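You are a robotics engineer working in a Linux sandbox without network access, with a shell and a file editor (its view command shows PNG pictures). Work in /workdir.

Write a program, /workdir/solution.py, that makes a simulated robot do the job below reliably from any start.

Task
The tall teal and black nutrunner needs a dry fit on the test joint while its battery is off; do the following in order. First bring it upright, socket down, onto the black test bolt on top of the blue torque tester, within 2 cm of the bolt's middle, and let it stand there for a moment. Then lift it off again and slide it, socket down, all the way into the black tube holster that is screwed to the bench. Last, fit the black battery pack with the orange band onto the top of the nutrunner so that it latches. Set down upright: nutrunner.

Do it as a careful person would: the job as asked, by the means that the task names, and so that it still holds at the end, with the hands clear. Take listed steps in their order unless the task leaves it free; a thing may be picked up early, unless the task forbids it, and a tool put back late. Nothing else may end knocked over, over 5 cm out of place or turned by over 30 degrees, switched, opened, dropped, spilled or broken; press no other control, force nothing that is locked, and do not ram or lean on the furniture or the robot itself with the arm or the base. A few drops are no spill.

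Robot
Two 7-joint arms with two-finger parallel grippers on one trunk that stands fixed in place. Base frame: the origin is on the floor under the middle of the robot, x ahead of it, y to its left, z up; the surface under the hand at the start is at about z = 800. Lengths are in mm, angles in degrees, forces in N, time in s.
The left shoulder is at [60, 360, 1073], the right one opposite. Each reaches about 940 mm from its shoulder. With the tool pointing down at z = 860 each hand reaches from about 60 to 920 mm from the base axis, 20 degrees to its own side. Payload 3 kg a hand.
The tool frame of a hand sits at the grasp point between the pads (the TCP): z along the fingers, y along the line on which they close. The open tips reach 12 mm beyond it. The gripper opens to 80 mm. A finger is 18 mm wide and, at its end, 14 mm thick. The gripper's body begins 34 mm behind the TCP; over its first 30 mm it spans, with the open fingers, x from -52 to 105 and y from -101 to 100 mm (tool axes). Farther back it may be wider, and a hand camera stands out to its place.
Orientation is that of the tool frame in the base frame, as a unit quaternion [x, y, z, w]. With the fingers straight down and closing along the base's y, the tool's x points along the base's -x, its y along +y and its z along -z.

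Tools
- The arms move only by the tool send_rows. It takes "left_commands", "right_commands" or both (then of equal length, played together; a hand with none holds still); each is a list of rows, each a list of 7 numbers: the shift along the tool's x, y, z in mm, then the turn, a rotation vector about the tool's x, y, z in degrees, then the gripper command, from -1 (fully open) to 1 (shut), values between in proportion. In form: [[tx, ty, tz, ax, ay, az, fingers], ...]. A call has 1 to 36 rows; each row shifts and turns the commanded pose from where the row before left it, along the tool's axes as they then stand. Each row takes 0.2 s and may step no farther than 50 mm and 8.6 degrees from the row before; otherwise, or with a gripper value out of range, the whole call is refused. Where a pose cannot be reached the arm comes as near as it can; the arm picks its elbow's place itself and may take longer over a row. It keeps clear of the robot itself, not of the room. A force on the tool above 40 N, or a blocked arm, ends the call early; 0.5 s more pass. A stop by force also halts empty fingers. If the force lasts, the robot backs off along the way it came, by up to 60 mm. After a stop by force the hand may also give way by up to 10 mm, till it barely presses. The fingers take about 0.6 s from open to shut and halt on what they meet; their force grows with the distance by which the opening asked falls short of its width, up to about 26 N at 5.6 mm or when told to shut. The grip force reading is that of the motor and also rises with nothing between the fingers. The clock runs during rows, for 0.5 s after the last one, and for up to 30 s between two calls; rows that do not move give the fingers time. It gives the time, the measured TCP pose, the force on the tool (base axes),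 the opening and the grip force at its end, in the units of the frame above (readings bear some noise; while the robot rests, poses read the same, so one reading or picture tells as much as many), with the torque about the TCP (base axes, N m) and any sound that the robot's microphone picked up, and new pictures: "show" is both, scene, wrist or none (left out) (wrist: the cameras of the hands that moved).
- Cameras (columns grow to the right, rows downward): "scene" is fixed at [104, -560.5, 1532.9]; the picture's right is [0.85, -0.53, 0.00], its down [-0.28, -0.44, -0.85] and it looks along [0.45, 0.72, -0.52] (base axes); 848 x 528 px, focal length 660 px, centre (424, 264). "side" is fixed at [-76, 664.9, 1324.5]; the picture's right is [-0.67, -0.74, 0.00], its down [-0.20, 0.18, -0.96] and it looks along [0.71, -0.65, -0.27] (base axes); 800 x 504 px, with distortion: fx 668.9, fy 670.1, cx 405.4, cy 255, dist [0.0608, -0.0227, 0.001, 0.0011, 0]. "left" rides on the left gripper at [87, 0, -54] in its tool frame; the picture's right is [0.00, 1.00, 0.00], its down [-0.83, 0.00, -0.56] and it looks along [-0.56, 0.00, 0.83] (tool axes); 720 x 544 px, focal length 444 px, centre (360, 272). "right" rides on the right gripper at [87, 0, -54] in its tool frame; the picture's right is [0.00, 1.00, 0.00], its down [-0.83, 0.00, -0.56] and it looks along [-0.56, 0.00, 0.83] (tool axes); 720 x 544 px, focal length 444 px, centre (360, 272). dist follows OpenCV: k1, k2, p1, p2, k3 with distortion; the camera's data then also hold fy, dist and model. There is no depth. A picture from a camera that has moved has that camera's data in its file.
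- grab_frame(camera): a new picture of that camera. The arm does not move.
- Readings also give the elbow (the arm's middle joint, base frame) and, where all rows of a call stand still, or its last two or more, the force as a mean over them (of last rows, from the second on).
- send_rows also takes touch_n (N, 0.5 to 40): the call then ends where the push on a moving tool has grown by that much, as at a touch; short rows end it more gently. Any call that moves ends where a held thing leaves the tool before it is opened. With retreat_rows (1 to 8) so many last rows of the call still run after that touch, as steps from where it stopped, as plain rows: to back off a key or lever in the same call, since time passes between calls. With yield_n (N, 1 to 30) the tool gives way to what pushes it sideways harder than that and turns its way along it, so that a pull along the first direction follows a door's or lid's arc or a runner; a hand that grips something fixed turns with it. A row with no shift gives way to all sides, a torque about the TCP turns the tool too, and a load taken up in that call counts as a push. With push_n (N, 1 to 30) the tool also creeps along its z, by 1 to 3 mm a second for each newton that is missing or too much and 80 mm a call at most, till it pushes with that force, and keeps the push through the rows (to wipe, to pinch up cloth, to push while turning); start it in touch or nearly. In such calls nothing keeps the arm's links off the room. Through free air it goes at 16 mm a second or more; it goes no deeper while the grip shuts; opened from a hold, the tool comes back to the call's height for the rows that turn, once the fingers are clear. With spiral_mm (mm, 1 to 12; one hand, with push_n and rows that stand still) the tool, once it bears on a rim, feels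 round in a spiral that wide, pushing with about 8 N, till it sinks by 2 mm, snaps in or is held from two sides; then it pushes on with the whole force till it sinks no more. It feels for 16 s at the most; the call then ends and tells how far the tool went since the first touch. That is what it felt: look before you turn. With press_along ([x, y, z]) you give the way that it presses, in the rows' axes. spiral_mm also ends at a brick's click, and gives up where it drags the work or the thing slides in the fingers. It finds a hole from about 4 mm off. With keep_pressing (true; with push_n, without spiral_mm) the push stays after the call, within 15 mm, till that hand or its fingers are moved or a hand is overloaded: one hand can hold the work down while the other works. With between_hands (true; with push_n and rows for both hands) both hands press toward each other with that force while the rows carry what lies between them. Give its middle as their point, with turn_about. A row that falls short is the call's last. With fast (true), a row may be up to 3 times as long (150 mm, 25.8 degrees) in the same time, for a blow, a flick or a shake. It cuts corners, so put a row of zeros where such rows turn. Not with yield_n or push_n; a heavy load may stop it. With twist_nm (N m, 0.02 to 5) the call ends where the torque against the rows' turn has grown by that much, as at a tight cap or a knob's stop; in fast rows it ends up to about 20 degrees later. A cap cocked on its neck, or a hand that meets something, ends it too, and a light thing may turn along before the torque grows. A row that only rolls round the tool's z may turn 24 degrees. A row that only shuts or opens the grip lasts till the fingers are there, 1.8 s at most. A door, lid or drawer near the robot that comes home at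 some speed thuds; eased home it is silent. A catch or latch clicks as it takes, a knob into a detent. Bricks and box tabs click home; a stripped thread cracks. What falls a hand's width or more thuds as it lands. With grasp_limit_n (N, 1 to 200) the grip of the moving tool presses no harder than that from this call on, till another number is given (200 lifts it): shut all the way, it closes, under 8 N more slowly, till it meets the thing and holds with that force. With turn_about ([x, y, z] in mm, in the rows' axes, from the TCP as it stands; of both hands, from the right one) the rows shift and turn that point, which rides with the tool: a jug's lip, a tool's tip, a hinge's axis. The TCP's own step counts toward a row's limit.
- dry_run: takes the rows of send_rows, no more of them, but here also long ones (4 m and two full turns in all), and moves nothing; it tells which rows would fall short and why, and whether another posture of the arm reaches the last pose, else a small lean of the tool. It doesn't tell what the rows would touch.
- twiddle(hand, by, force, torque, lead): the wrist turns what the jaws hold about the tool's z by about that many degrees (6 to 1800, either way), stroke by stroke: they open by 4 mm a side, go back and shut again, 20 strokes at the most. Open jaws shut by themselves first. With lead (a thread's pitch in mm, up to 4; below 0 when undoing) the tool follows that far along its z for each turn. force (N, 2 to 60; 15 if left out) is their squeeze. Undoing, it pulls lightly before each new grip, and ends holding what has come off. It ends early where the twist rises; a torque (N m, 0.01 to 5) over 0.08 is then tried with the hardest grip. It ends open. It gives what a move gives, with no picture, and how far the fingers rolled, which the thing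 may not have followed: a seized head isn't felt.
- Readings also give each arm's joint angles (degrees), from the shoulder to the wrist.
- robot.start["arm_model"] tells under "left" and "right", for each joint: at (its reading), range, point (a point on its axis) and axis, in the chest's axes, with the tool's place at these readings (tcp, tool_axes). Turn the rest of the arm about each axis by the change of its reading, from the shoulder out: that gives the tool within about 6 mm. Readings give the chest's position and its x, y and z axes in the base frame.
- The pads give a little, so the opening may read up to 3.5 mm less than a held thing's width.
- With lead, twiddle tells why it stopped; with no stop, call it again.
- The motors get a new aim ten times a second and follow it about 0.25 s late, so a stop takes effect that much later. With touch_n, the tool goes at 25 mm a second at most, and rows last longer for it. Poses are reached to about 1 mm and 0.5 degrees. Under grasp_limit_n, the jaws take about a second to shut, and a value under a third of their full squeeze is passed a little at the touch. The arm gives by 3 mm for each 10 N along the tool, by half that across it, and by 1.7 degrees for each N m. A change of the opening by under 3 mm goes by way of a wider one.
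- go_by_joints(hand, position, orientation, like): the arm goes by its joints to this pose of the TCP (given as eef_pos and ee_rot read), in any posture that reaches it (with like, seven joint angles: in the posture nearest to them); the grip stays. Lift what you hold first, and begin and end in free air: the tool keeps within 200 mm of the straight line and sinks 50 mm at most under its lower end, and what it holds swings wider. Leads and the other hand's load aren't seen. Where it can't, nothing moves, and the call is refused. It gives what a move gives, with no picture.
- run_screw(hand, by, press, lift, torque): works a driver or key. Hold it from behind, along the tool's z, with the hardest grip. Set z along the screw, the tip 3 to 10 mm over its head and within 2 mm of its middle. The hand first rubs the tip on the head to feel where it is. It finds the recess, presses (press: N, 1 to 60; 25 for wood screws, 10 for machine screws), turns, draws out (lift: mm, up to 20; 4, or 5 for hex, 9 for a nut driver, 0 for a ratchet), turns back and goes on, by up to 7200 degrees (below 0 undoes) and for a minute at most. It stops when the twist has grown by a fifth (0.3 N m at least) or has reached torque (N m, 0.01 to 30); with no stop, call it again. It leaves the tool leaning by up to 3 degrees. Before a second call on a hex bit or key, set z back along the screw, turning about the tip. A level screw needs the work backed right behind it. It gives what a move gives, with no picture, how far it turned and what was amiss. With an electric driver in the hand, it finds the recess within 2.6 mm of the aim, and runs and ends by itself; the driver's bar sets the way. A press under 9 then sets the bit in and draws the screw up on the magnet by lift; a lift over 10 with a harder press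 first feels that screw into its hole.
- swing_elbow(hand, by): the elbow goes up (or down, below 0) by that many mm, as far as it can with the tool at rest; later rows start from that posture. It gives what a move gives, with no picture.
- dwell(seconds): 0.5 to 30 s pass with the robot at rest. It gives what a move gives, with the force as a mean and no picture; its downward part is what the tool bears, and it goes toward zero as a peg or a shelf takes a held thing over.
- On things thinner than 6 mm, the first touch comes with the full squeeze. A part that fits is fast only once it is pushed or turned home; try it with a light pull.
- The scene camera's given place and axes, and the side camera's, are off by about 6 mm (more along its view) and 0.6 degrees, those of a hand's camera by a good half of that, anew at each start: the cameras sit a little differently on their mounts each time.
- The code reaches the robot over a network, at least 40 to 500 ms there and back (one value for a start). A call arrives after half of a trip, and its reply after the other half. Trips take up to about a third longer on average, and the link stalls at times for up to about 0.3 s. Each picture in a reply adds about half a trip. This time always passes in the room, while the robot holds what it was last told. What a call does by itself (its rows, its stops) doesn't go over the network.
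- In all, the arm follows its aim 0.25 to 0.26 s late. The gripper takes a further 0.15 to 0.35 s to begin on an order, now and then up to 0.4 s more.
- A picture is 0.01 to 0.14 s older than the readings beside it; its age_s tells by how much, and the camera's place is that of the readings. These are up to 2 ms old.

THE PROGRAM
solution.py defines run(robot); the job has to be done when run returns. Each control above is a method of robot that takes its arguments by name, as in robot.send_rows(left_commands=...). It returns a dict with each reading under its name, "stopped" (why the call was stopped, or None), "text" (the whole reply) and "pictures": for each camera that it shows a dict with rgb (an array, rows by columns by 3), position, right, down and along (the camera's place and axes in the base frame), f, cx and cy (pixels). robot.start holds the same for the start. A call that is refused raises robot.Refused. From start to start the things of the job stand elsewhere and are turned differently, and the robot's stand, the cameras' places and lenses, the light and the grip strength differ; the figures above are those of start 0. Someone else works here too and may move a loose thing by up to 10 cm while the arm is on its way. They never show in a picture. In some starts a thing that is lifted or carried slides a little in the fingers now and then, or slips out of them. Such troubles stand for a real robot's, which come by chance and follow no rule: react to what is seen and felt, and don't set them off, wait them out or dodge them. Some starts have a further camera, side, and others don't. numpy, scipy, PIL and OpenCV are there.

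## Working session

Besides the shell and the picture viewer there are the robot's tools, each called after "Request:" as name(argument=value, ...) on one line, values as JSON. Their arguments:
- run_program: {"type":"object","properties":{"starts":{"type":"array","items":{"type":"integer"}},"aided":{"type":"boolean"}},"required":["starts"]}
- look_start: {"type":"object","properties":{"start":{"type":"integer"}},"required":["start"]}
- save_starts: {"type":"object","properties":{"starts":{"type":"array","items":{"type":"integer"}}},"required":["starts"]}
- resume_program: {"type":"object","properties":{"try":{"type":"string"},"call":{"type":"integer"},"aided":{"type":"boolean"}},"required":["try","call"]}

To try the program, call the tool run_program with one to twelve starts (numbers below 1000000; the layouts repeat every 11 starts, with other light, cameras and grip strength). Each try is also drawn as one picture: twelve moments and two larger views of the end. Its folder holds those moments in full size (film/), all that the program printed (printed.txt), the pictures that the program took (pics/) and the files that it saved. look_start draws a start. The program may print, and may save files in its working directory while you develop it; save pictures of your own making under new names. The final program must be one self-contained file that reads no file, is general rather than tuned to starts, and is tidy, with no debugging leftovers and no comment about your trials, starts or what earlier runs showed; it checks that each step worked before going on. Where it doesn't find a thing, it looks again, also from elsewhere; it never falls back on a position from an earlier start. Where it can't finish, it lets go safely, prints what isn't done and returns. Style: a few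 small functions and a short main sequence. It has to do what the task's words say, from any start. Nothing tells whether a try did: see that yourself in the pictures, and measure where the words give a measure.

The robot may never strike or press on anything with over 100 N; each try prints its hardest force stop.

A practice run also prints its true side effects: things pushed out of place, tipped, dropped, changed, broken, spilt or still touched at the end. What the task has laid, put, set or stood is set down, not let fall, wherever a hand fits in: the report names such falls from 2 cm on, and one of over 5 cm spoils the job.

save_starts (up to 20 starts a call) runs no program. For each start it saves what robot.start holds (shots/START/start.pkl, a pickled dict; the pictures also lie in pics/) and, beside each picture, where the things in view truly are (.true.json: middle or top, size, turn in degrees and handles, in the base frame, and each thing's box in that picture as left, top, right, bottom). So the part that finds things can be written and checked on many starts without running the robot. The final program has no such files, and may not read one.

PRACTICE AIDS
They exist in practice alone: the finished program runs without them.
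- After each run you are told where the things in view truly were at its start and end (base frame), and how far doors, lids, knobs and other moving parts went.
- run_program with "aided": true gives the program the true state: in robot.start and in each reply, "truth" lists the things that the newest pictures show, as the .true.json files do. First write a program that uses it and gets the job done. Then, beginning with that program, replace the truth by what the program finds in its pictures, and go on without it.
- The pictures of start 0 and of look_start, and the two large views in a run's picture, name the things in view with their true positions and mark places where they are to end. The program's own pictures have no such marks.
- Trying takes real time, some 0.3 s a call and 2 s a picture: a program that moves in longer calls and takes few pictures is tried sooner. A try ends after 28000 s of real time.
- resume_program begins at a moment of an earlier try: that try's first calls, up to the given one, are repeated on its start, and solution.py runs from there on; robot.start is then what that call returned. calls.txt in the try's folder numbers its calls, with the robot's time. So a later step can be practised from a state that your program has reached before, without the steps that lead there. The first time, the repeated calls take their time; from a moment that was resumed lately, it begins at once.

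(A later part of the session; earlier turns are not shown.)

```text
                                                                                                                                                                                                                                                                                                                                                                                                                                                                                                                                                                                                                                                                                                                                                                                                                                                                                                                                                                                                                                                                                                                                                                                                                                                                                                                                                                                                                                                                                                                                                                                                                                                                                                                                                                                                                                                                                                                                                                                                                                                                                                                                                                                                                                                                                                                                                                                                                           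                                                                                                                                                                RETURNED

start 135: the program ran to its end; ended at 676 s after 258 calls; force stops 0; side effects: none; picture: runs/065_start135/film.png
truly, at the start (base frame, mm): cordless nutrunner middle [489.0, 30.0, 940.0], turned 113.0 degrees; torque tester middle [730.0, 75.0, 826.0], turned -90.0 degrees; tool holster top [770.0, 220.0, 812.0], turned -90.0 degrees; nutrunner trigger middle [464.0, 19.0, 1000.0], slid to -0.0 (shut 0.0, open 6.0); pallet switch middle [725.0, 405.0, 882.0], turned to 0.0 degrees (shut 0.0, open 90.0); left nest clamp middle [755.0, -319.0, 882.0], turned to 0.0 degrees (shut 0.0, open 100.0); emergency stop button middle [820.0, 390.0, 898.0], slid to 0.0 (shut 0.0, open 8.0); test bolt middle [750.0, 75.0, 856.0], turned to 0.0 degrees (shut 0.0, open 790.0); slide switch middle [725.0, 495.0, 882.0], turned to 0.0 degrees (shut 0.0, open 90.0); alignment pin middle [695.0, -250.0, 827.0], turned -70.0 degrees; battery pack middle [530.0, -150.0, 826.0], turned -90.0 degrees; alignment pin middle [695.0, -215.0, 827.0], turned -90.0 degrees; flange bolt middle [695.0, -135.0, 826.0], turned -44.0 degrees
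truly, at the end (base frame, mm): cordless nutrunner middle [769.0, 221.0, 956.0], turned -26.0 degrees; torque tester middle [730.0, 75.0, 826.0], turned -90.0 degrees; tool holster top [770.0, 220.0, 812.0], turned -90.0 degrees; battery pack middle [768.0, 223.0, 1122.0], turned -27.0 degrees; direction switch middle [792.0, 204.0, 1078.0], slid to 0.1 (shut 0.0, open 12.0); nutrunner trigger middle [781.0, 246.0, 1015.0], slid to -0.0 (shut 0.0, open 6.0); left nest clamp middle [755.0, -319.0, 882.0], turned to 0.0 degrees (shut 0.0, open 100.0); seat pan middle [779.0, -560.0, 843.0], turned -90.0 degrees; pallet switch middle [725.0, 405.0, 882.0], turned to 0.0 degrees (shut 0.0, open 90.0); alignment pin middle [695.0, -250.0, 827.0], turned -70.0 degrees; emergency stop button middle [820.0, 390.0, 898.0], slid to 0.0 (shut 0.0, open 8.0); test bolt middle [750.0, 75.0, 856.0], turned to 0.0 degrees (shut 0.0, open 790.0); alignment pin middle [695.0, -215.0, 827.0], turned -90.0 degrees
truly, parts that move: nutrunner trigger slides from 0 (shut) to 6 (open) mm: -0 at the start, -0 to -0 on the way, -0 at the end; pallet switch turns from 0 (shut) to 90 (open) degrees: 0 at the start, 0 to 0 on the way, 0 at the end; left nest clamp turns from 0 (shut) to 100 (open) degrees: 0 at the start, 0 to 0 on the way, 0 at the end; emergency stop button slides from 0 (shut) to 8 (open) mm: 0 at the start, 0 to 0 on the way, 0 at the end; test bolt turns from 0 (shut) to 790 (open) degrees: 0 at the start, 0 to 0 on the way, 0 at the end; slide switch turns from 0 (shut) to 90 (open) degrees: 0 at the start, 0 to 0 on the way, 0 at the end; direction switch slides from 0 (shut) to 12 (open) mm: 0 at the start, 0 to 0.1 on the way, 0.1 at the end; scanner trigger slides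 from 0 (shut) to 4 (open) mm: -0 at the start, -0 to -0 on the way, -0 at the end
                                                                                                                                                                                                                                                                                                                                                                                                                                                                                                                                                                                                                                                                                                                                                                                                                                                                                                                                                                                                                                                                                                                                                                                                                                                                                                                                                                                                                                                                                                                                                                                                                                                                                                                                                                                                                                                                                                                                                                                                                                                                                                                                                                                                                                                                                                                                                                                                             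                                                                                                                                                                              RETURNED
```

```bash
cd /workdir; wc -l dev/vision.py dev/motion.py; cat dev/motion.py
```

```text
  417 dev/vision.py
  539 dev/motion.py
  956 total


# ---------------------------------------------------------------- the arm

class Trouble(Exception):
    """A step has not worked."""


class Line:
    """A hand's straight way to a pose; call it with a share of the way. The wrist turns as its range allows."""

    def __init__(self, arm, goal):
        before, after = (wrap(pose.yaw, heading(pose.p, arm.name) - 45) for pose in (arm.tool, goal))
        self.start, self.shift, self.yaw = arm.tool, goal.p - arm.tool.p, after - before
        self.rest = Pose(R=arm.tool.R.T @ turn("Z", -self.yaw) @ goal.R).rotation

    def __call__(self, share):
        axes = turn("Z", share * self.yaw) @ self.start.R @ spin(share * self.rest)
        return Pose(self.start.p + share * self.shift, axes)

    def steps(self, step):
        return max(np.linalg.norm(self.shift) / step, (abs(self.yaw) + np.linalg.norm(self.rest)) / 8.2)


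class Arm:
    """One arm, the mount of its camera, and the thing it holds with that thing's pose in the hand.

    With a station, a pose on the other arm's load, the hand goes along with that load.
    """

    def __init__(self, robot, name):
        self.robot, self.name, self.reply = robot, name, robot.start
        self.grip, self.mount, self.lookouts = -1.0, Pose(), deque(LOOKOUTS)
        self.other = self.station = self.thing = self.held = None
        self.snapped = False

    def read(self, key):
        return np.array(self.reply[f"{self.name}_{key}"], float)

    @property
    def tool(self):
        return Pose(self.read("eef_pos"), Rotation.from_quat(self.read("ee_rot")).as_matrix())

    @property
    def load(self):
        return self.tool * self.held

    def finger(self, side):
        return self.tool((FINGER + Y * self.read("finger_gap") / 2) * (1, side, 1))

    def rows(self, way):
        """The commands that lead the hand through some poses."""
        steps = [a.inverse() * b for a, b in zip([self.tool, *way], way)]
        return {f"{self.name}_commands": [np.r_[step.p, step.rotation, self.grip].round(4).tolist() for step in steps]}

    def call(self, control, **arguments):
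        try:
            self.reply = self.other.reply = control(**arguments)
        except self.robot.Refused as refusal:
            raise Trouble(f"a move was refused ({refusal})") from None

    def send(self, **arguments):
        self.call(self.robot.send_rows, **arguments)
        self.snapped |= "heard: snap" in self.reply["text"]
        if self.thing and (self.read("finger_gap") < 20 or "left the tool" in self.reply["text"]):
            lost, self.thing = self.thing, None
            raise Trouble(f"the {lost.name} slipped out of the {self.name} hand")

    def move(self, goal, step=40.0, **options):
        """Go straight to a pose; False if a touch that the options ask for ended the move."""
        lines, commands = {self: Line(self, goal)}, {}
        if self.thing and self.other.station:
            lines[self.other] = Line(self.other, goal * self.held * self.other.station)
        steps, ramp = max(line.steps(step) for line in lines.values()), [0.15, 0.4, 0.7] * (step > 5)
        if steps > 30:
            return self.move(lines[self](0.5), step, **options) and self.move(goal, step, **options)
        shares = np.cumsum([*ramp, *[1] * max(int(steps + 1 - 2 * sum(ramp)), 1), *ramp[::-1], 0, 0])
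        for arm, line in lines.items():
            way = [line(share) + -overreach(lines[self](share), self.name) for share in shares / shares[-1]]
            commands |= arm.rows(way if arm is self else [pose + -overreach(pose, arm.name) for pose in way])
        self.send(**commands, **options)
        if "out of reach" in self.reply["text"] or self.reply["stopped"] and not options:
            raise Trouble(f"a move fell short ({self.reply['stopped'] or 'out of reach'})")
        return not self.reply["stopped"]

    def swing(self, goal):
        """Go to a pose by the joints."""
        self.call(self.robot.go_by_joints, hand=self.name, like=POSTURE,
                  position=goal.p.tolist(), orientation=Rotation.from_matrix(goal.R).as_quat().tolist())

    def shift(self, by, step=25.0, **options):
        return self.move(self.tool + by, step, **options)

    def carry(self, goal, step=25.0, **options):
        """Move the held thing to a pose."""
        return self.move(goal * self.held.inverse(), step, **options)

    def wait(self, rows, **options):
        self.send(**self.rows([self.tool] * rows), **options)

    def force(self):
        self.wait(4)
        return self.read("contact_force" if self.reply["stopped"] else "mean force")

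    def part(self, gap):
        """Set the fingers a gap apart."""
        self.grip = max(1 - gap / 40, -1)
        self.wait(4)

    def hold(self, thing, pose):
        """Shut the fingers on a thing; whether they met it."""
        self.grip = 1
        self.wait(5, grasp_limit_n=200)
        if self.read("finger_gap") > 35:
            self.thing, self.held = thing, self.tool.inverse() * pose
        return bool(self.thing)

    def open(self):
        """Ease the squeeze off first, so that the pads do not flick what they held."""
        for force in (12, 5, 2):
            self.wait(3, grasp_limit_n=force)
        self.thing = None
        self.part(self.read("finger_gap") + 4.5)
        self.part(74)

    def step_off(self):
        """Open wide and hop up; just rid of a load, the arm would begin a slower move by sinking onto it."""
        self.part(80)
        self.send(**self.rows([self.tool + 6 * Z] * 3))

    def look(self):
        """A new view, with the fingers masked out."""
        self.wait(1, show="wrist")
        view = View(self.reply["pictures"][self.name], self.mount, self.tool)
        view.hide(self.finger(-1))
        view.hide(self.finger(1))
        if self.station or self.other.station:
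            view.hide(self.other.finger(1))
        return view


# ---------------------------------------------------------------- finding things

def lookouts(arm):
    """Views over the bench, from one place after another."""
    for lookout in arm.lookouts:
        arm.move(pointing_down(*lookout))
        yield arm.look()


def find(arm, thing):
    """Look over the bench for a thing; returns its pose."""
    for view in lookouts(arm):
        if pose := search(view, thing):
            return pose
    raise Trouble(f"the {thing.name} is not to be seen")


def find_battery(arm):
    """The battery's pose. Its outline is the same upside down, so its band has to tell."""
    pose, view = find(arm, BATTERY), arm.look()
    return max(pose, pose * Pose(52 * Z, turn("Y", 180)), key=lambda way_up: band_seen(view, way_up))


def look_round(arm, places):
    """find the torque tester and the holster"""
    withdraw(arm.other)
    fixtures, views = [TESTER, HOLSTER], []
    for view in lookouts(arm):
        views.append(view)
        for thing in (NUTRUNNER, *fixtures):
            if thing.name not in places and (pose := search(view, thing)):
                places[thing.name] = pose
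        if all(thing.name in places for thing in fixtures):
            break
    else:
        raise Trouble("the tester or the holster is not to be seen")
    poses = [places.pop(thing.name) for thing in fixtures]
    for offset, yaw, lean in SIDES:
        arm.move(pointing_down((poses[0].p + poses[1].p) / 2 + offset, yaw, lean))
        views.append(arm.look())
    if NUTRUNNER.name in places:
        for view, part in product(views, NUTRUNNER.parts):
            view.hide(places[NUTRUNNER.name](part.points * (1.15, 1.15, 1)))
    poses, mount = fit(views, fixtures, poses, LEVEL, MOUNT)
    for thing, pose in zip(fixtures, poses):
        DEBUG('cal', thing.name, pose, np.array([100 * support(view, thing, pose) for view in views]).round())
        if sum(support(view, thing, pose) > 0.7 for view in views) < 2:
            raise Trouble(f"the views of the {thing.name} do not agree")
        places[thing.name] = pose
    arm.mount = arm.mount * mount


def look_near(view, thing, pose):
    """Measure a thing at the fingers, where it may have slid or turned from a pose."""
    chance, pivot, best = np.random.default_rng(0), pose(thing.anchor), sighting(view, thing, pose, IN_HAND)
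    for k in range(250):
        if best.support > 0.81 - k / 2000:
            break
        start, spread = (best.pose, chance.random() ** 1.5) if k % 2 else (pose, chance.random() ** 0.5)
        slides = chance.normal(0, spread * SLIDE, (4, 6))
        guesses = [Pose(pivot + slide[:3], spin(slide[3:])) * (start + -pivot) for slide in slides]
        guess = max(guesses, key=lambda guess: match(view, thing, guess, 0)[0])
        best = best_of([best, sighting(view, thing, guess, IN_HAND)])
    DEBUG('near', best.support, k, best.pose)
    if best.support < 0.6:
        raise Trouble(f"the {thing.name} is not to be seen at the fingers")
    return best.pose


def look_at_load(arm):
    """Measure how the held thing sits in the fingers; returns how far its foot has shifted there."""
    left = arm if arm.name == "left" else arm.other
    before, seen = arm.held, look_near(left.look(), arm.thing, arm.load)
    arm.held = arm.tool.inverse() * seen
    DEBUG('held', arm.held.p, np.linalg.norm(arm.held.p - before.p))
    return np.linalg.norm(arm.held.p - before.p)


def see_at(arm, thing, home):
    """Measure a thing that has been let go at home."""
    pose = look_near(arm.look(), thing, home)
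    if np.linalg.norm(pose.p - home.p) > 8:
        raise Trouble(f"the {thing.name} is not where it was put")
    return pose


# ---------------------------------------------------------------- handling

def rise(arm):
    """Open the fingers wide and slowly lift the hand clear."""
    arm.part(80)
    arm.move(arm.tool.at_height(max(arm.tool.p[2], TRAVEL)), 6)


def on_bare_bench(pose, places):
    """Whether a place lies between the robot and the fixtures."""
    return places[TESTER.name].inverse()(pose.p)[1] < -105


def grasps(thing, pose, places):
    """The grasps on a thing that the hand reaches from above; first those upright and clear of the holster."""
    post = places[HOLSTER.name](np.linspace(0 * Z, 295 * Z))

    def merit(grasp):
        hand = pose * grasp
        room = np.linalg.norm((abs(hand.inverse()(post) - (26, 0, -170)) - (79, 101, 136)).clip(0), axis=1).min()
        return min(room, 40) + hand.tilt / 10 - abs(wrap(hand.yaw - heading(hand.p) + 20)) / 180

    return sorted((grasp for grasp in thing.grasps if (pose * grasp).tilt > 130), key=merit, reverse=True)


def reach_for(arm, thing, pose, grasp):
    """Come down round a thing in stages, aiming anew at each, and shut the fingers; whether they hold it."""
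    arm.move((pose * grasp).at_height(TRAVEL))
    if thing is not NUTRUNNER:
        arm.move(pose * grasp + 220 * Z, 6, touch_n=3)
    for height in (55, 0) if thing is NUTRUNNER else (150, 80, 0):
        pose = refind(arm.look(), thing, pose)
        if not pose:
            return False
        for goal in (pose * grasp).at_height(arm.tool.p[2]), pose * grasp + height * Z:
            if not arm.move(goal, 6, touch_n=3):
                return False
    return arm.hold(thing, pose)


def take_hold(arm, places, thing, pose):
    """Grip a thing by the first grasp for which the hand has room and a clear view."""
    for grasp in grasps(thing, pose, places):
        if reach_for(arm, thing, pose, grasp):
            return
        rise(arm)
    if thing is not TIPPED:
        arm.lookouts.rotate(-1)  # The next search begins from another place.
        raise Trouble(f"the {thing.name} could not be grasped where it was seen")
    take_hold(arm, places, HEMMED_IN, pose)


def let_go(arm):
    """Give the held thing's weight to what is under it, and open gently."""
    for _ in range(6):
        if arm.force()[2] > -2:
            break
        arm.shift(-0.8 * Z, 1)
    arm.open()


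def put_down(arm, places):
    """Set the held thing down on the bare bench, upright if the grasp allows it."""
    spot = places[TESTER.name](FREE_SPOT)
    if arm.thing is TIPPED:  # The hand cannot lie level this low; the battery rocks the last few degrees by itself.
        hand = pointing_down(spot + 70 * Z, -90, -55)
    elif arm.thing is HEMMED_IN:  # It is turned so that the next grasp leans along the bench.
        next_grasp = arm.load * grasps(TIPPED, arm.load, places)[0]
        hand = Pose(spot + 60 * Z, turn("Z", -90 - next_grasp.yaw) @ arm.tool.R)
    else:
        yaw = carried(spot).yaw if arm.other.station else -60 - arm.held.inverse().yaw
        hand = upright(spot + 25 * Z, yaw) * arm.held.inverse()
    lift = 15 if arm.thing is not NUTRUNNER and on_bare_bench(arm.load, places) else 90
    for pose in (arm.tool.at_height(hand.p[2] + lift), hand + lift * Z, hand):
        arm.move(pose, 25)
    if arm.thing is NUTRUNNER:
        with suppress(Trouble):
            bring(arm, upright(arm.load.p, arm.load.yaw))
        if not arm.thing:
            raise Trouble("the nutrunner slipped out before it was set down")
    arm.shift(-80 * Z, 2.5, touch_n=3)
    let_go(arm)
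    if arm.name == "right":  # The nutrunner's head overhangs this hand, so it leaves downward.
        return arm.shift(-30 * Z, 3)
    arm.step_off()
    arm.shift(-70 * arm.tool.R[:, 2], 8)
    rise(arm)


def bring(arm, goal):
    """Carry the held thing to a pose, making up for any shift in the fingers."""
    arm.carry(goal)
    for _ in range(3):
        shifted = look_at_load(arm)
        arm.carry(goal)
        if shifted < 1.5:
            return


def lower_into(arm, home, clearance):
    """Lower the nutrunner to home; where it catches on an edge, lift it and try just beside."""
    for offset in PROBES:
        if np.linalg.norm(overreach((home + clearance * Z) * arm.held.inverse())) > 1:
            raise Trouble("the nutrunner has turned in the fingers, so that its place is out of reach")
        bring(arm, home + (*offset, clearance))
        arm.shift(-(clearance + 6) * Z, 1.5, touch_n=4)
        DEBUG('probe', arm.load.p - home.p)
        if arm.load.p[2] < home.p[2] + 3:
            return
    raise Trouble("the nutrunner's socket does not go in")


# ---------------------------------------------------------------- the job

def post(guard, collar):
    """Put the right hand's fingers loosely round the nutrunner, so that its head cannot fall through."""
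    try:
        guard.swing(collar * Pose(-110 * Z) + 20 * Z)
    except Trouble:
        return print("The right hand cannot get at the nutrunner; the left one carries it alone.")
    guard.station = COLLAR
    guard.move(collar * Pose(-55 * Z), 25)
    guard.move(collar, 8)
    guard.part(46)


def withdraw(guard):
    """Take the right hand off the nutrunner, if it is there, and park it."""
    guard.part(80)
    if guard.station:
        guard.station = None
        guard.shift(-110 * guard.tool.R[:, 2], 15)
    guard.swing(pointing_down(*PARKING))


def catch(arm, places):
    """Shut the guard's fingers on the nutrunner that has dropped into them, and stand it on the bench."""
    guard = arm.other
    if guard.hold(NUTRUNNER, guard.tool * COLLAR.inverse() + -38 * Z):
        guard.station, arm.station = None, HEAD_GRASP + 60 * Z
        try:
            arm.shift(25 * Z, 8)
            arm.part(80)
            put_down(guard, places)
        finally:
            guard.station, arm.station, guard.thing = COLLAR, None, None


def lift_nutrunner(arm, places):
    """Grip the nutrunner, turn it where it stands, and lift it with the right hand as a guard."""
    take_hold(arm, places, NUTRUNNER, places.pop(NUTRUNNER.name, None) or find(arm, NUTRUNNER))
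    if abs(wrap(arm.load.yaw - carried(arm.load.p).yaw)) > 4:
        arm.carry(carried(arm.load.p))
    look_at_load(arm)
    post(arm.other, arm.load * COLLAR)
    bring(arm, arm.load.at_height(BENCH + 110))


def stands_free(arm, home):
    """Let the nutrunner go between the guard's loose fingers; take hold again if it leans on them."""
    arm.other.part(58)
    let_go(arm)
    with suppress(Trouble):
        if see_at(arm, NUTRUNNER, home).tilt < 0.7:
            return True
    arm.other.part(46)
    if not arm.hold(NUTRUNNER, home):
        raise Trouble("the nutrunner has tipped out of the hand")
    return False


def stand_on_bolt(arm, home):
    """Seat the nutrunner on the bolt, anew till it stands there by itself."""
    for _ in range(6):
        lower_into(arm, home, 12)
        if stands_free(arm, home):
            return
        look_at_load(arm)
        arm.carry(Pose(arm.load.p, home.R), 3)
        arm.other.part(46)
        arm.shift(20 * Z, 8)
    raise Trouble("the nutrunner will not stand on the bolt")


def leave_standing(arm, home):
    """Take both hands off the nutrunner; the left one is centred first, so that it passes the contact plate."""
    withdraw(arm.other)
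    arm.step_off()
    arm.move((see_at(arm, NUTRUNNER, home) * (HEAD_GRASP + Y / 2)).at_height(arm.tool.p[2]), 2)
    rise(arm)


def dry_fit(arm, places):
    """stand the nutrunner on the test bolt"""
    home = carried(places[TESTER.name](ON_BOLT * Z))
    lift_nutrunner(arm, places)
    bring(arm, home + 45 * Z)
    stand_on_bolt(arm, home)
    leave_standing(arm, home)
    arm.robot.dwell(seconds=3)
    places[NUTRUNNER.name] = see_at(arm, NUTRUNNER, home)


def slide_home(arm, home):
    """Feel the nutrunner's wider shaft into the tube and push it down to the bottom."""
    for _ in range(6):
        arm.wait(10, push_n=4, spiral_mm=4, press_along=(-Z @ arm.tool.R).tolist())
        look_at_load(arm)
        DEBUG('probe', arm.load.p - home.p)
        if arm.load.p[2] < home.p[2] + 4:
            return
        arm.carry(home.at_height(arm.load.p[2] + 3), 3)
    raise Trouble("the nutrunner does not go all the way into the holster")


def holster(arm, places):
    """slide the nutrunner into the holster"""
    home = carried(places[HOLSTER.name](IN_HOLSTER * Z))
    lift_nutrunner(arm, places)
    bring(arm, home * Pose((0, -50, 92)))
    lower_into(arm, home + 44 * Z, 44)
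    withdraw(arm.other)
    slide_home(arm, home)
    let_go(arm)
    rise(arm)
    places[NUTRUNNER.name] = see_at(arm, NUTRUNNER, home)


def latch(arm, seat):
    """Set the battery on the head and slide it against the contact plate till it snaps in or holds against a pull."""
    arm.snapped = False
    for side in (0, 0, 1.5, -1.5):
        bring(arm, seat * Pose((side, -16, 22)))
        for push, force in ((-30 * Z, 2), (30 * seat.R[:, 1], 5), (-6 * Z, 5)):
            arm.shift(push, 1.5, touch_n=force)
            if arm.snapped:
                return
        arm.shift(10 * Z, 3)
        if arm.force()[2] < -8:
            return arm.shift(-15 * Z, 1.5, touch_n=4)
    raise Trouble("the battery does not latch")


def lift_battery(arm, places):
    """Lift the battery and see which end has the contacts; if it has tipped over, stand it up first."""
    for _ in range(4):
        pose = find_battery(arm)
        take_hold(arm, places, BATTERY if pose.tilt < 45 else TIPPED, pose)
        if arm.thing is BATTERY:
            break
        put_down(arm, places)
    else:
        raise Trouble("the battery will not stand up")
    arm.shift(25 * Z, 8)
    look_at_load(arm)
    if contacts_reversed(arm.look(), arm.load):
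        arm.held = arm.held * upright(0 * Z, 180)


def fit_battery(arm, places):
    """latch the battery onto the nutrunner"""
    seat = places[NUTRUNNER.name] * Pose(280 * Z)
    aside = upright(places[TESTER.name](FREE_SPOT), seat.yaw).at_height(seat.p[2] + 40)
    lift_battery(arm, places)
    height = BENCH + 60 if on_bare_bench(arm.load, places) else aside.p[2]
    for pose in (arm.load.at_height(height), aside.at_height(height), aside, seat * Pose((0, -16, 40))):
        arm.carry(pose)
    look_at_load(arm)
    latch(arm, seat)
    let_go(arm)
    rise(arm)
    see_at(arm, BATTERY, seat)
    arm.shift((-150, 0, 60))


def clear_hand(arm, places):
    """Set down whatever is held, open the fingers and lift the hand clear."""
    for _ in range(2):
        with suppress(Trouble):
            if arm.thing:
                put_down(arm, places)
                withdraw(arm.other)
        with suppress(Trouble):
            if arm.other.station and not arm.thing:
                catch(arm, places)
        with suppress(Trouble):
            if arm.other.station:
                withdraw(arm.other)
    with suppress(Trouble):
        rise(arm)


def achieve(step, arm, places):
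    """Do a step, beginning it anew after any trouble; whether it is done."""
    for _ in range(12):
        try:
            step(arm, places)
            return True
        except Trouble as trouble:
            print(f"Trouble: {trouble}.")
        clear_hand(arm, places)
    return False


def run(robot):
    arm, guard, places = Arm(robot, "left"), Arm(robot, "right"), {}
    arm.other, guard.other = guard, arm
    steps = [look_round, dry_fit, holster, fit_battery]
    while steps and achieve(steps[0], arm, places):
        steps.pop(0)
    for step in steps:
        print(f"Not done: {step.__doc__}.")
```

```bash
cd /workdir; python dev/brief.py 065 1100 | tail -80
```

```text
== 065_start126 RETURNED ['1045.1'] hold62 p0 hold61 p0 p-1 hold49 INJ  1 0.47 hold50 down hold49 SLIP fit_battery/carry/move [518s #40] battery slipped out of the left hand. hold49 SLIP fit_battery/carry/move [597s #47] battery slipped out of the left hand. hold49 SLIP fit_battery/carry/move [673s #54] battery slipped out of the left hand. hold49 SLIP fit_battery/carry/move [755s #61] battery slipped out of the left hand. hold61 down hold49 SLIP fit_battery/carry/move [930s #73] battery slipped out of the left hand. hold49 SNAP
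== 065_start127 RETURNED ['803.1'] hold62 p0 hold61 p-2 p1 INJ  3 hold49 down hold49 down hold50 down hold49 SNAP
== 065_start128 RETURNED ['1450.9'] hold62 p0 hold62 p-1 p0 hold49 INJ  2 0.58 touch399 touch453 touch507 touch563 hold52 down hold62 [736s #49] Trouble: a move fell short (out of reach). hold49 SLIP fit_battery/carry/move [828s #56] battery slipped out of the left hand. hold49 SLIP fit_battery/carry/move [917s #63] battery slipped out of the left hand. touch972 hold62 SLIP fit_battery/carry/move [1051s #73] battery slipped out of the left hand. hold50 down hold49 [1226s #83] Trouble: a move fell short (out of reach). hold49 SLIP fit_battery/carry/move [1323s #90] battery slipped out of the left hand. hold50 SNAP
== 065_start129 RETURNED ['754.7'] hold61 p0 p0 hold61 p-6 p-1 INJ  3 hold49 down hold50 down hold49 SLIP fit_battery/lift_battery/li [561s #42] battery slipped out of the left hand. hold49 SLIP fit_battery/carry/move [636s #49] battery slipped out of the left hand. hold49 SNAP
== 065_start130 RETURNED ['743.6'] hold61 p6 p0 hold61 p-4 p-2 INJ  3 hold50 down hold50 down hold50 down hold50 down [626s #41] Trouble: a move fell short (out of reach). hold49 SNAP
== 065_start131 RETURNED ['533.6'] hold62 p0 hold62 p33 p-1 p0 hold49 INJ  2 0.86 hold62 down hold49 SNAP
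== 065_start132 CRASH SystemError('dev time limit') ['1799.5'] hold62 SLIP dry_fit/bring/carry/move [90s #7] N slipped out of the left hand. down hold62 p-1 hold62 [310s #22] N slipped out of the left hand. down hold62 p-2 p0 hold49 INJ  1 0.36 hold50 down hold50 [848s #57] battery does not latch. [906s #62] battery is not to be seen. down [1013s #67] battery is not to be seen. touch1042 touch1086 touch1102 SNAP touch1118 [1118s #73] Trouble: a move fell short (stopped in row 12 (l SNAP touch1174 [1174s #77] Trouble: a move fell short (stopped in row 8 (le touch1202 touch1235 touch1249 touch1264 touch1281 touch1296 touch1311 touch1324 [1331s #88] battery could not be grasped where it was seen. [1383s #93] battery is not to be seen. [1441s #98] battery is not to be seen. [1498s #103] battery is not to be seen. touch1709 touch1728 [1757s #118] battery could not be grasped where it was seen.
== 065_start133 RETURNED ['477.5'] hold62 p0 hold62 p-7 p-1 hold50 SLIP fit_battery/lift_battery/ca [301s #27] battery slipped out of the left hand. hold49 SLIP fit_battery/carry/move [364s #34] battery slipped out of the left hand. hold49 SNAP
== 065_start134 RETURNED ['728.8'] hold61 p5 p-1 p5 p6 p-1 hold61 p-1 p0 hold50 INJ  1 0.1 hold50 SLIP fit_battery/lift_battery/li [460s #38] battery slipped out of the left hand. hold49 SLIP fit_battery/carry/move [538s #45] battery slipped out of the left hand. hold49 SLIP fit_battery/carry/move [603s #52] battery slipped out of the left hand. hold50 SNAP
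== 065_start135 RETURNED ['676.0'] hold61 p6 [116s #11] N has turned in the fingers, so that its place i down hold61 p6 p0 hold61 p-1 p1 hold50 INJ  1 0.06 hold50 SLIP fit_battery/carry/move [549s #45] battery slipped out of the left hand. hold49 SNAP
```

```bash
cd /workdir; cat dev/vision.py
```

```text
"""Dry-fit the nutrunner on the test bolt, holster it and latch its battery on.

The left hand does the job; while it carries the nutrunner, the right one stays
loosely round the handle as a catch. Things are found by fitting outline models
to the pictures of the left hand's camera.
Lengths are in mm, angles in degrees, forces in N.
"""
from collections import deque, namedtuple
from contextlib import suppress
from itertools import product

import cv2
import numpy as np
from scipy.spatial.transform import Rotation

Y, Z = np.eye(3)[1:]
CAMERA_AT = (87, 0, -54)            # a hand's camera, in its tool frame
SHOULDERS = {"left": (60, 360, 1073), "right": (60, -360, 1073)}
BENCH = 800
TRAVEL = 1170                       # a height of the hand that clears the standing nutrunner
ON_BOLT, IN_HOLSTER = 54.7, 15.5    # heights of the seated nutrunner's foot over the bench
FREE_SPOT = (-20, -185, 0)          # bare bench, in the tester's frame
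PARKING = (560, -480, 1130), 15, 90  # place, yaw and lean of the idle right hand
POSTURE = [20, 10, 0, 135, 135, 60, -155]  # joint angles that hold the right hand level, its camera underneath
# Place, yaw and lean of the hand: to look over the bench, and to look at the fixtures from round their middle.
LOOKOUTS = [((420, 140, 1390), 0, -20), ((650, 120, 1270), -180, -20), ((620, 60, 1200), -10, -15),
            ((450, -40, 1280), -30, -20), ((540, 330, 1260), 0, -20)]
SIDES = [((-110, 20, 365), -15, -15), ((-10, 105, 360), -90, -10), ((-95, -135, 355), 55, 0)]
# Offsets, ever farther out, at which to try a fit.
PROBES = [0.5 * k ** 0.5 * np.array([np.cos(2.4 * k), np.sin(2.4 * k)]) for k in (0, *range(20))]
# Slacks: how far a fitted pose may be expected to shift along and turn about each axis.
LEVEL = np.array([20, 20, 1, 0.01, 0.01, 20])   # a thing on the bench
IN_HAND = np.array([5, 5, 5, 5, 5, 4])          # a thing at the fingers
SLIDE = np.array([5, 5, 10, 8, 8, 10])          # one that has slid in them
MOUNT = np.array([3, 3, 3, 0.35, 0.35, 0.35])   # the camera on the hand


# ---------------------------------------------------------------- geometry

def turn(axes, *angles):
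    return Rotation.from_euler(axes, np.squeeze(angles), degrees=True).as_matrix()


def spin(vector):
    return Rotation.from_rotvec(vector, degrees=True).as_matrix()


def wrap(angle, middle=0.0, span=360.0):
    return (angle - middle + span / 2) % span - span / 2 + middle


def bearing(vector):
    return np.degrees(np.arctan2(vector[1], vector[0]))


class Pose:
    """A place p and axes R; call it to carry points out of its frame."""

    def __init__(self, p=(0, 0, 0), R=np.eye(3)):
        self.p, self.R = np.array(p, float), R

    def __call__(self, points):
        return np.asarray(points) @ self.R.T + self.p

    def __mul__(self, other):
        return Pose(self(other.p), self.R @ other.R)

    def __add__(self, shift):
        return Pose(self.p + shift, self.R)

    def at_height(self, z):
        return self + (z - self.p[2]) * Z

    def inverse(self):
        return Pose(-self.p @ self.R, self.R.T)

    @property
    def rotation(self):
        return Rotation.from_matrix(self.R).as_rotvec(degrees=True)

    @property
    def yaw(self):
        return bearing(self.R[:, 1]) - 90

    @property
    def tilt(self):
        return np.degrees(np.arccos(np.clip(self.R[2, 2], -1, 1)))


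def upright(p, yaw):
    return Pose(p, turn("Z", yaw))


def pointing_down(p, yaw, lean=0.0):
    """A pose of the hand; its fingers lean toward the yaw, and its camera is on the other side."""
    return Pose(p, turn("ZY", yaw, 180 - lean))


def heading(p, side="left"):
    return bearing(np.subtract(p, SHOULDERS[side]))


def carried(p):
    """The nutrunner's pose at a place, with its trigger turned away from the right hand."""
    return upright(p, heading(p, "right") - 65)


def overreach(hand, side="left"):
    """The shift by which a hand lies beyond the arm's stretch, if at all; the right hand's is along its fingers."""
    shoulder = hand.inverse()(SHOULDERS[side])
    span = hand(turn("Z", bearing(shoulder)) @ (88, 0, -207)) - SHOULDERS[side]
    excess = span * max(1 - 708 / np.linalg.norm(span), 0)
    return excess if side == "left" else 1.2 * np.linalg.norm(excess) * hand.R[:, 2]


# ---------------------------------------------------------------- shapes

def lathe(*profile, at=(0, 0)):
    """Points of a round part, from (radius, height) pairs."""
    a = np.linspace(0, 2 * np.pi, 40, endpoint=False)
    return np.vstack([np.c_[at[0] + r * np.cos(a), at[1] + r * np.sin(a), 0 * a + z] for r, z in profile])


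def block(x, y, z, rounding=0.0):
    """Points of a box with rounded edges, from its three spans."""
    ball = np.array([d for d in product((-1, -0.4, 0, 0.4, 1), repeat=3) if max(map(abs, d)) == 1])
    ball = rounding * ball / np.linalg.norm(ball, axis=1, keepdims=True)
    middle, half = np.mean([x, y, z], axis=1), np.ptp([x, y, z], axis=1) / 2 - rounding
    corners = [middle + half * s + ball[(ball * s >= 0).all(axis=1)] for s in product((-1, 1), repeat=3)]
    return np.unique(np.vstack(corners), axis=0)


def standing(*heights):
    return [upright((BENCH + height) * Z, yaw) for height in heights for yaw in range(0, 360, 20)]


def lying(middle, height, tilt, roll=0):
    """Postures all round of a tilted thing whose middle is at a height over the bench."""
    return [posture * Pose(R=turn("YZ", tilt, roll)) * Pose(-middle * Z) for posture in standing(height)]


def grips(at, yaws, lean):
    return [pointing_down(at, yaw, lean) for yaw in yaws]


# A thing is a set of convex parts round the middle of its foot; a part hides those of its own and of lower layers.
# Colours are relative to the bench top. A thing is looked for in its postures, and turned by each of its yaws.
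Part = namedtuple("Part", "layer colour points")
Thing = namedtuple("Thing", "name anchor postures parts grasps yaws", defaults=[(), [0]])
BLACK, DARK, GREY, PALE = [(level,) * 3 for level in (0.17, 0.45, 0.66, 1)]
TEAL, ORANGE, BLUE = (0.27, 0.38, 0.39), (0.75, 0.35, 0.19), (0.39, 0.53, 0.71)

# The nutrunner's trigger and contact plate are on its +y side, the direction switch on its +x side.
# The left hand holds it by the head; the right one makes a loose collar round the handle.
HEAD_GRASP, COLLAR = pointing_down((0, 1, 260), 0, 6), pointing_down(190 * Z, 90, 90)
NUTRUNNER = Thing("nutrunner", (0, 0, 240), standing(0, IN_HOLSTER, ON_BOLT), [
    Part(0, BLACK, lathe((11.7, 0), (11.7, 33))),
    Part(0, BLACK, lathe((13.2, 33), (13.2, 92))),
    Part(1, GREY, lathe((14.2, 92), (21.8, 104.2), (22.9, 139.3))),
    Part(2, BLACK, lathe((20.2, 146.3), (22, 190), (19.4, 244))),
    Part(2, ORANGE, block((-7.7, 7.7), (20, 32.2), (178.3, 222), 4)),
    Part(3, TEAL, block((-24.8, 24.8), (-30.9, 30.6), (244.5, 280), 7.1)),
    Part(3, TEAL, block((-16.6, 16.6), (31, 34.2), (271.7, 289.5))),
    Part(3, ORANGE, block((25, 33.8), (-13, 1), (255, 268.4), 2))],
    [HEAD_GRASP], [0, 180])
# The battery's contacts are on its +y end.
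CASE = block((-24.9, 24.9), (-30.9, 30.9), (0, 52), 6)
BAND = np.array([(x, y, 40) for x, y in product(range(-25, 26), range(-31, 32)) if abs(x) == 25 or abs(y) == 31])
BATTERY = Thing("battery", (0, 0, 40), standing(0) + lying(26, 25, 90) + lying(26, 31, 90, 90) + lying(26, 26, 180), [
    Part(0, BLACK, CASE.clip(max=(50, 50, 37.3))),
    Part(1, ORANGE, block((-25.4, 25.4), (-31.4, 31.4), (36.7, 42.8), 2.4)),
    Part(2, BLACK, CASE.clip(min=(-50, -50, 42.1)))],
    grips(28 * Z, (90, 270), 0) + grips(28 * Z, range(0, 360, 90), 15))
TIPPED = BATTERY._replace(grasps=[grasp * Pose(-7 * Z)
                                  for grasp in grips(28 * Z, (90, 180), -70) + grips(28 * Z, [90], -160)])
# Where the hand has no room to stand a tipped battery up, it first moves it into the open as it lies.
HEMMED_IN = TIPPED._replace(grasps=[Pose(26 * Z, axes @ turn("Y", -lean)) * Pose(-6 * Z)
                                    for axes in Rotation.create_group("O").as_matrix() for lean in (0, 15)])
# The tester's frame lies under its test bolt.
TESTER = Thing("torque tester", (0, -20, 40), standing(0), [
    Part(0, BLUE, block((-54.8, 54.8), (-79.9, 39.8), (0, 40), 4.3)),
    Part(1, PALE, block((-35, 35), (-68.1, -42.1), (40, 40.5))),
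    Part(1, DARK, lathe((19.6, 40), (19.6, 51.2), (18.6, 52.2)))])
HOLSTER = Thing("holster", (0, 0, 20), standing(0), [
    Part(0, DARK, block((-49.8, 49.8), (-49.8, 49.8), (0, 7.5))),
    *[Part(1, PALE, lathe((6.2, 7.5), (6.2, 8.5), (4.5, 11), at=at)) for at in product((-38, 38), repeat=2)],
    Part(2, BLACK, lathe((21.4, 7.5), (21.4, 93.7)))])
FINGER = np.vstack([block((-11, 11), (-3, 17), (0, 15)), block((-13, 13), (0, 32), (-34, -25))])


# ---------------------------------------------------------------- vision

Sighting = namedtuple("Sighting", "support likeness pose")


def features(rgb):
    """Darkness and two hues of colours that are relative to the bench top."""
    r, g, b = np.moveaxis(np.asarray(rgb, np.float32), -1, 0)
    light = (r + g + b) / 3
    return np.stack([np.maximum(0.85 - light, 0), *[1.2 * (c - g) / (light + 0.15) for c in (r, b)]], -1)


def fill(image, pixels, value):
    cv2.fillConvexPoly(image, cv2.convexHull(np.round(8 * pixels).astype(np.int32)), value, shift=3)


class View:
    """A picture of the hand camera, with the camera's corrected pose."""

    def __init__(self, picture, mount, tool):
        axes = np.c_[picture["right"], picture["down"], picture["along"]]
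        self.camera = Pose(tool(CAMERA_AT), Rotation.from_matrix(axes).as_matrix()) * mount
        self.f, self.centre = picture["f"], np.array([picture["cx"], picture["cy"]]) - 0.5
        self.rgb = picture["rgb"].astype(np.float32)
        light = self.rgb.mean(axis=2)
        low, high = np.percentile(light, [65, 90])
        self.rgb /= np.median(self.rgb[(light >= low) & (light <= high)], axis=0) + 1
        self.soft, self.small = cv2.GaussianBlur(self.rgb, (0, 0), 0.8), {}
        self.clear = np.ones(light.shape, np.uint8)

    def project(self, points):
        local = self.camera.inverse()(points)
        return self.centre + self.f * local[..., :2] / np.maximum(local[..., 2:], 10)

    def onto(self, pixel, z):
        """The point at height z that a pixel shows."""
        ray = self.camera.R @ np.r_[(pixel - self.centre) / self.f, 1]
        return self.camera.p + ray * (z - self.camera.p[2]) / min(ray[2], -0.05)

    def shrunk(self, zoom):
        """The picture's features at a smaller size, and as a fourth channel where it is clear."""
        if zoom not in self.small:
            full = np.dstack([features(self.rgb) * self.clear[..., None], self.clear])
            self.small[zoom] = cv2.resize(full, None, fx=zoom, fy=zoom, interpolation=cv2.INTER_AREA)
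        return self.small[zoom]

    def hide(self, points):
        fill(self.clear, self.project(points), 0)


def sample(image, pixels):
    return cv2.remap(image, pixels.astype(np.float32), None, cv2.INTER_LINEAR)


def back_to_front(view, thing, pose):
    """A thing's parts; seen from under its anchor, their layers hide each other the other way round."""
    if pose.inverse()(view.camera.p)[2] > thing.anchor[2]:
        return thing.parts
    return [part._replace(layer=-part.layer) for part in thing.parts[::-1]]


def outline(view, thing, pose):
    """Points on the visible outlines of a thing's parts, and their normals in the picture."""
    rims = []
    for part in back_to_front(view, thing, pose):
        points = pose(part.points)
        pixels = view.project(points)
        ring = cv2.convexHull(pixels.astype(np.float32), returnPoints=False)[:, 0]
        ring = np.r_[ring, ring[0]]
        sides = np.diff(pixels[ring], axis=0)
        lengths = np.linalg.norm(sides, axis=1) + 1e-9
        normals = sides[:, ::-1] * (1, -1) / lengths[:, None]
        rims.append((part, points[ring], lengths, normals, (normals * pixels[ring[:-1]]).sum(axis=1)))
    found = []
    for part, corners, lengths, normals, _ in rims:
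        marks = np.r_[0, np.cumsum(lengths)]
        steps = np.linspace(0, marks[-1], int(np.clip(marks[-1] / 3, 8, 160)), endpoint=False)
        points = np.stack([np.interp(steps, marks, c) for c in corners.T], axis=1)
        pixels = view.project(points)
        seen = sample(view.clear, pixels[None])[0] > 0
        for other, _, _, walls, offsets in rims:
            if other is not part and other.layer >= part.layer:
                seen &= (pixels @ walls.T - offsets).max(axis=1) > 1
        found.append(np.c_[points, normals[np.searchsorted(marks, steps, "right") - 1]][seen])
    return np.hsplit(np.vstack(found), [3])


def edges(view, points, normals, reach):
    """For outline points, the distance in pixels to an edge within about reach mm, and how clear it is."""
    width = np.clip(reach * view.f / np.linalg.norm(points - view.camera.p, axis=1), 2, 30)[:, None]
    steps = np.arange(-2 * np.ceil(width.max()), 2 * np.ceil(width.max()) + 0.1, 0.5)
    pixels = view.project(points)[:, None] + steps[:, None] * normals[:, None]
    along = normals[:, None, ::-1] * (1, -1)
    colours = sum(sample(view.soft, pixels + k * along) for k in (-1.5, 0, 1.5)) / 3
    slope = np.linalg.norm(np.gradient(colours, 0.5, axis=1), axis=2)
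    contrast = slope / (colours.mean(axis=2) + 0.15) * cv2.erode(sample(view.clear, pixels), np.ones((1, 7)))
    peak = (slope > np.roll(slope, 1, axis=1)) & (slope >= np.roll(slope, -1, axis=1))
    merit = peak * np.minimum(contrast, 0.6) * np.exp(-(steps / width) ** 2)
    row, best = np.arange(len(points)), merit[:, 1:-1].argmax(axis=1) + 1
    before, at, after = (slope[row, best + k] for k in (-1, 0, 1))
    fine = np.clip(0.25 * (after - before) / np.maximum(2 * at - before - after, 1e-6), -0.25, 0.25)
    return steps[best] + fine, np.clip(contrast[row, best] / 0.15 - 0.25, 0, 1), width[:, 0]


def edge_terms(view, thing, pose, reach):
    """Edge distances, their weights and scales, and their slopes by the thing's and the camera's pose."""
    points, normals = outline(view, thing, pose)
    if not len(points):
        return np.zeros((0, 15))
    local = view.camera.inverse()(points)
    slope = np.c_[normals, -(normals * local[:, :2]).sum(axis=1) / local[:, 2]] * view.f / local[:, 2:]
    outer = slope @ view.camera.R.T
    return np.c_[np.transpose(edges(view, points, normals, reach)),
                 outer, np.radians(np.cross(points - pose(thing.anchor), outer)),
                 -slope, -np.radians(np.cross(local, slope))]


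def fit(views, things, poses, slack, mount_slack=np.zeros(6), reaches=(6, 4, 2.5, 1.5, 1, 0.7)):
    """Fit the things' outlines to the views. Slack is how far each may shift and turn.

    Returns their poses and the correction of the camera's mount, which the views take on.
    """
    poses, mount = list(poses), Pose()
    slack = np.r_[np.tile(slack, len(things)), mount_slack]
    moved = np.zeros(len(slack))
    for reach in reaches:
        rows = []
        for view, (k, thing) in product(views, enumerate(things)):
            terms = edge_terms(view, thing, poses[k], reach)
            rows.append(np.c_[terms[:, :3], np.kron(np.eye(len(things))[k], terms[:, 3:9]), terms[:, 9:]])
        rows = np.vstack(rows)
        (miss, clear, width), slopes, step = rows[:, :3].T, rows[:, 3:] * slack, 0 * moved
        for scale in (1, 0.6, 0.4, 0.3):
            weighted = slopes.T * clear / (1 + ((miss - slopes @ step) / (scale * width)) ** 2) / width ** 2
            step = np.linalg.solve(weighted @ slopes + np.eye(len(slack)), weighted @ miss - moved)
        moved += step
        *changes, camera = [Pose(d[:3], spin(d[3:])) for d in (step * slack).reshape(-1, 6)]
        for k, change in enumerate(changes):
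            pivot = poses[k](things[k].anchor)
            poses[k] = change * (poses[k] + -pivot) + pivot
        mount = mount * camera
        for view in views:
            view.camera = view.camera * camera
    return poses, mount


def support(view, thing, pose):
    """The share of a thing's visible outline that lies on edges of the picture."""
    miss, clear, width = edge_terms(view, thing, pose, 1)[:, :3].T
    return (np.sqrt(clear) * (abs(miss) < 0.5 * width)).sum() / max(len(miss), 45)


def match(view, thing, pose, radius):
    """Slide a drawing of the thing over the picture, up to radius pixels; the likeness and the best pose."""
    anchor, parts = pose(thing.anchor), back_to_front(view, thing, pose)
    zoom = 1 / np.clip(np.round(3.5 * view.f / np.linalg.norm(anchor - view.camera.p)), 2, 8)
    shapes = [(view.project(pose(part.points)) + 0.5) * zoom - 0.5 for part in parts]
    corner = np.floor(np.vstack(shapes).min(axis=0)).clip(-60, 400) - 5
    size = (np.vstack(shapes).max(axis=0) - corner + 6).clip(12, 300).astype(int)
    drawing, inside = np.zeros((*size[::-1], 3), np.float32), np.zeros(size[::-1], np.float32)
    for part, shape in zip(parts, shapes):
        fill(drawing, shape - corner, features(part.colour).tolist())
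        fill(inside, shape - corner, 1)
    margin = int(radius * zoom)
    patch = cv2.warpAffine(view.shrunk(zoom), np.c_[np.eye(2), margin - corner], tuple(size + 2 * margin))
    weight = cv2.dilate(inside, np.ones((7, 7))) * (1 if radius else patch[..., 3])
    drawing[..., 0] -= (weight * drawing[..., 0]).sum() / (weight.sum() + 1)
    drawing *= weight[..., None]
    common, square, light = (cv2.matchTemplate(a, b, cv2.TM_CCORR) for a, b in (
        (patch[..., :3], drawing), ((patch[..., :3] ** 2).sum(axis=2), weight), (patch[..., 0], weight)))
    likeness = 2 * common / (square - light ** 2 / (weight.sum() + 1) + (drawing ** 2).sum() + 1)
    _, best, _, place = cv2.minMaxLoc(likeness)
    pixel = view.project(anchor) + (np.array(place) - margin) / zoom
    return best, pose + (view.onto(pixel, anchor[2]) - anchor)


def sighting(view, thing, guess, slack):
    """The fit from a guess, rated by its outline and by its colours."""
    (pose,), _ = fit([view], [thing], [guess], slack)
    return Sighting(support(view, thing, pose), match(view, thing, pose, 0)[0], pose)


def best_of(sightings):
    return max(sightings, key=lambda s: s.support + s.likeness, default=Sighting(0, 0, None))


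def best_fit(view, thing, guesses, least_likeness):
    """The pose that fits best from any of the guesses; None if none is convincing."""
    best = best_of(sighting(view, thing, guess * upright(0 * Z, yaw), LEVEL) for guess in guesses for yaw in thing.yaws)
    DEBUG('fit', thing.name, best.support, best.likeness, best.pose)
    return best.pose if best.support > 0.6 and best.likeness > least_likeness else None


def refind(view, thing, pose):
    """Look for a thing close to where it should be."""
    return best_fit(view, thing, [pose, match(view, thing, pose, 30)[1]], 0.3)


def search(view, thing):
    """Look all over a picture for a thing."""
    anchors, matches = [posture(thing.anchor) for posture in thing.postures], []
    for pixel in product(range(60, 720, 120), range(54, 544, 109)):
        if 200 < view.onto(pixel, BENCH)[0] < 1000:
            poses = [posture + (view.onto(pixel, a[2]) - a) for posture, a in zip(thing.postures, anchors)]
            matches += sorted((match(view, thing, pose, 63) for pose in poses), key=lambda m: -m[0])[:8]
    matches.sort(key=lambda m: -m[0])
    return best_fit(view, thing, [pose for _, pose in matches if abs(pose.p[1] - 150) < 550][:32], 0.42)


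def tint(view, points):
    """How orange or gold the picture is at some points."""
    r, g, b = sample(view.soft, view.project(points)[None])[0].T
    return (r - b) / (g + 0.15)


def band_seen(view, pose):
    """How orange the battery is where a pose has its band, on the faces that look toward the camera."""
    facing = ((pose.inverse()(view.camera.p) - BAND) * np.trunc(BAND / (25, 31, np.inf))).sum(axis=1).clip(0.1)
    return np.average(tint(view, pose(BAND)), weights=facing)


def contacts_reversed(view, pose):
    """Whether the battery's gold contacts are on its -y end, going by the end that faces the camera."""
    end = 31 * np.sign(pose.inverse()(view.camera.p)[1])
    gold = np.percentile(tint(view, pose(list(product(range(-16, 17), [end], range(2, 8))))), 80)
    DEBUG('gold', gold, end)
    return (gold > 0.12) == (end < 0)
```

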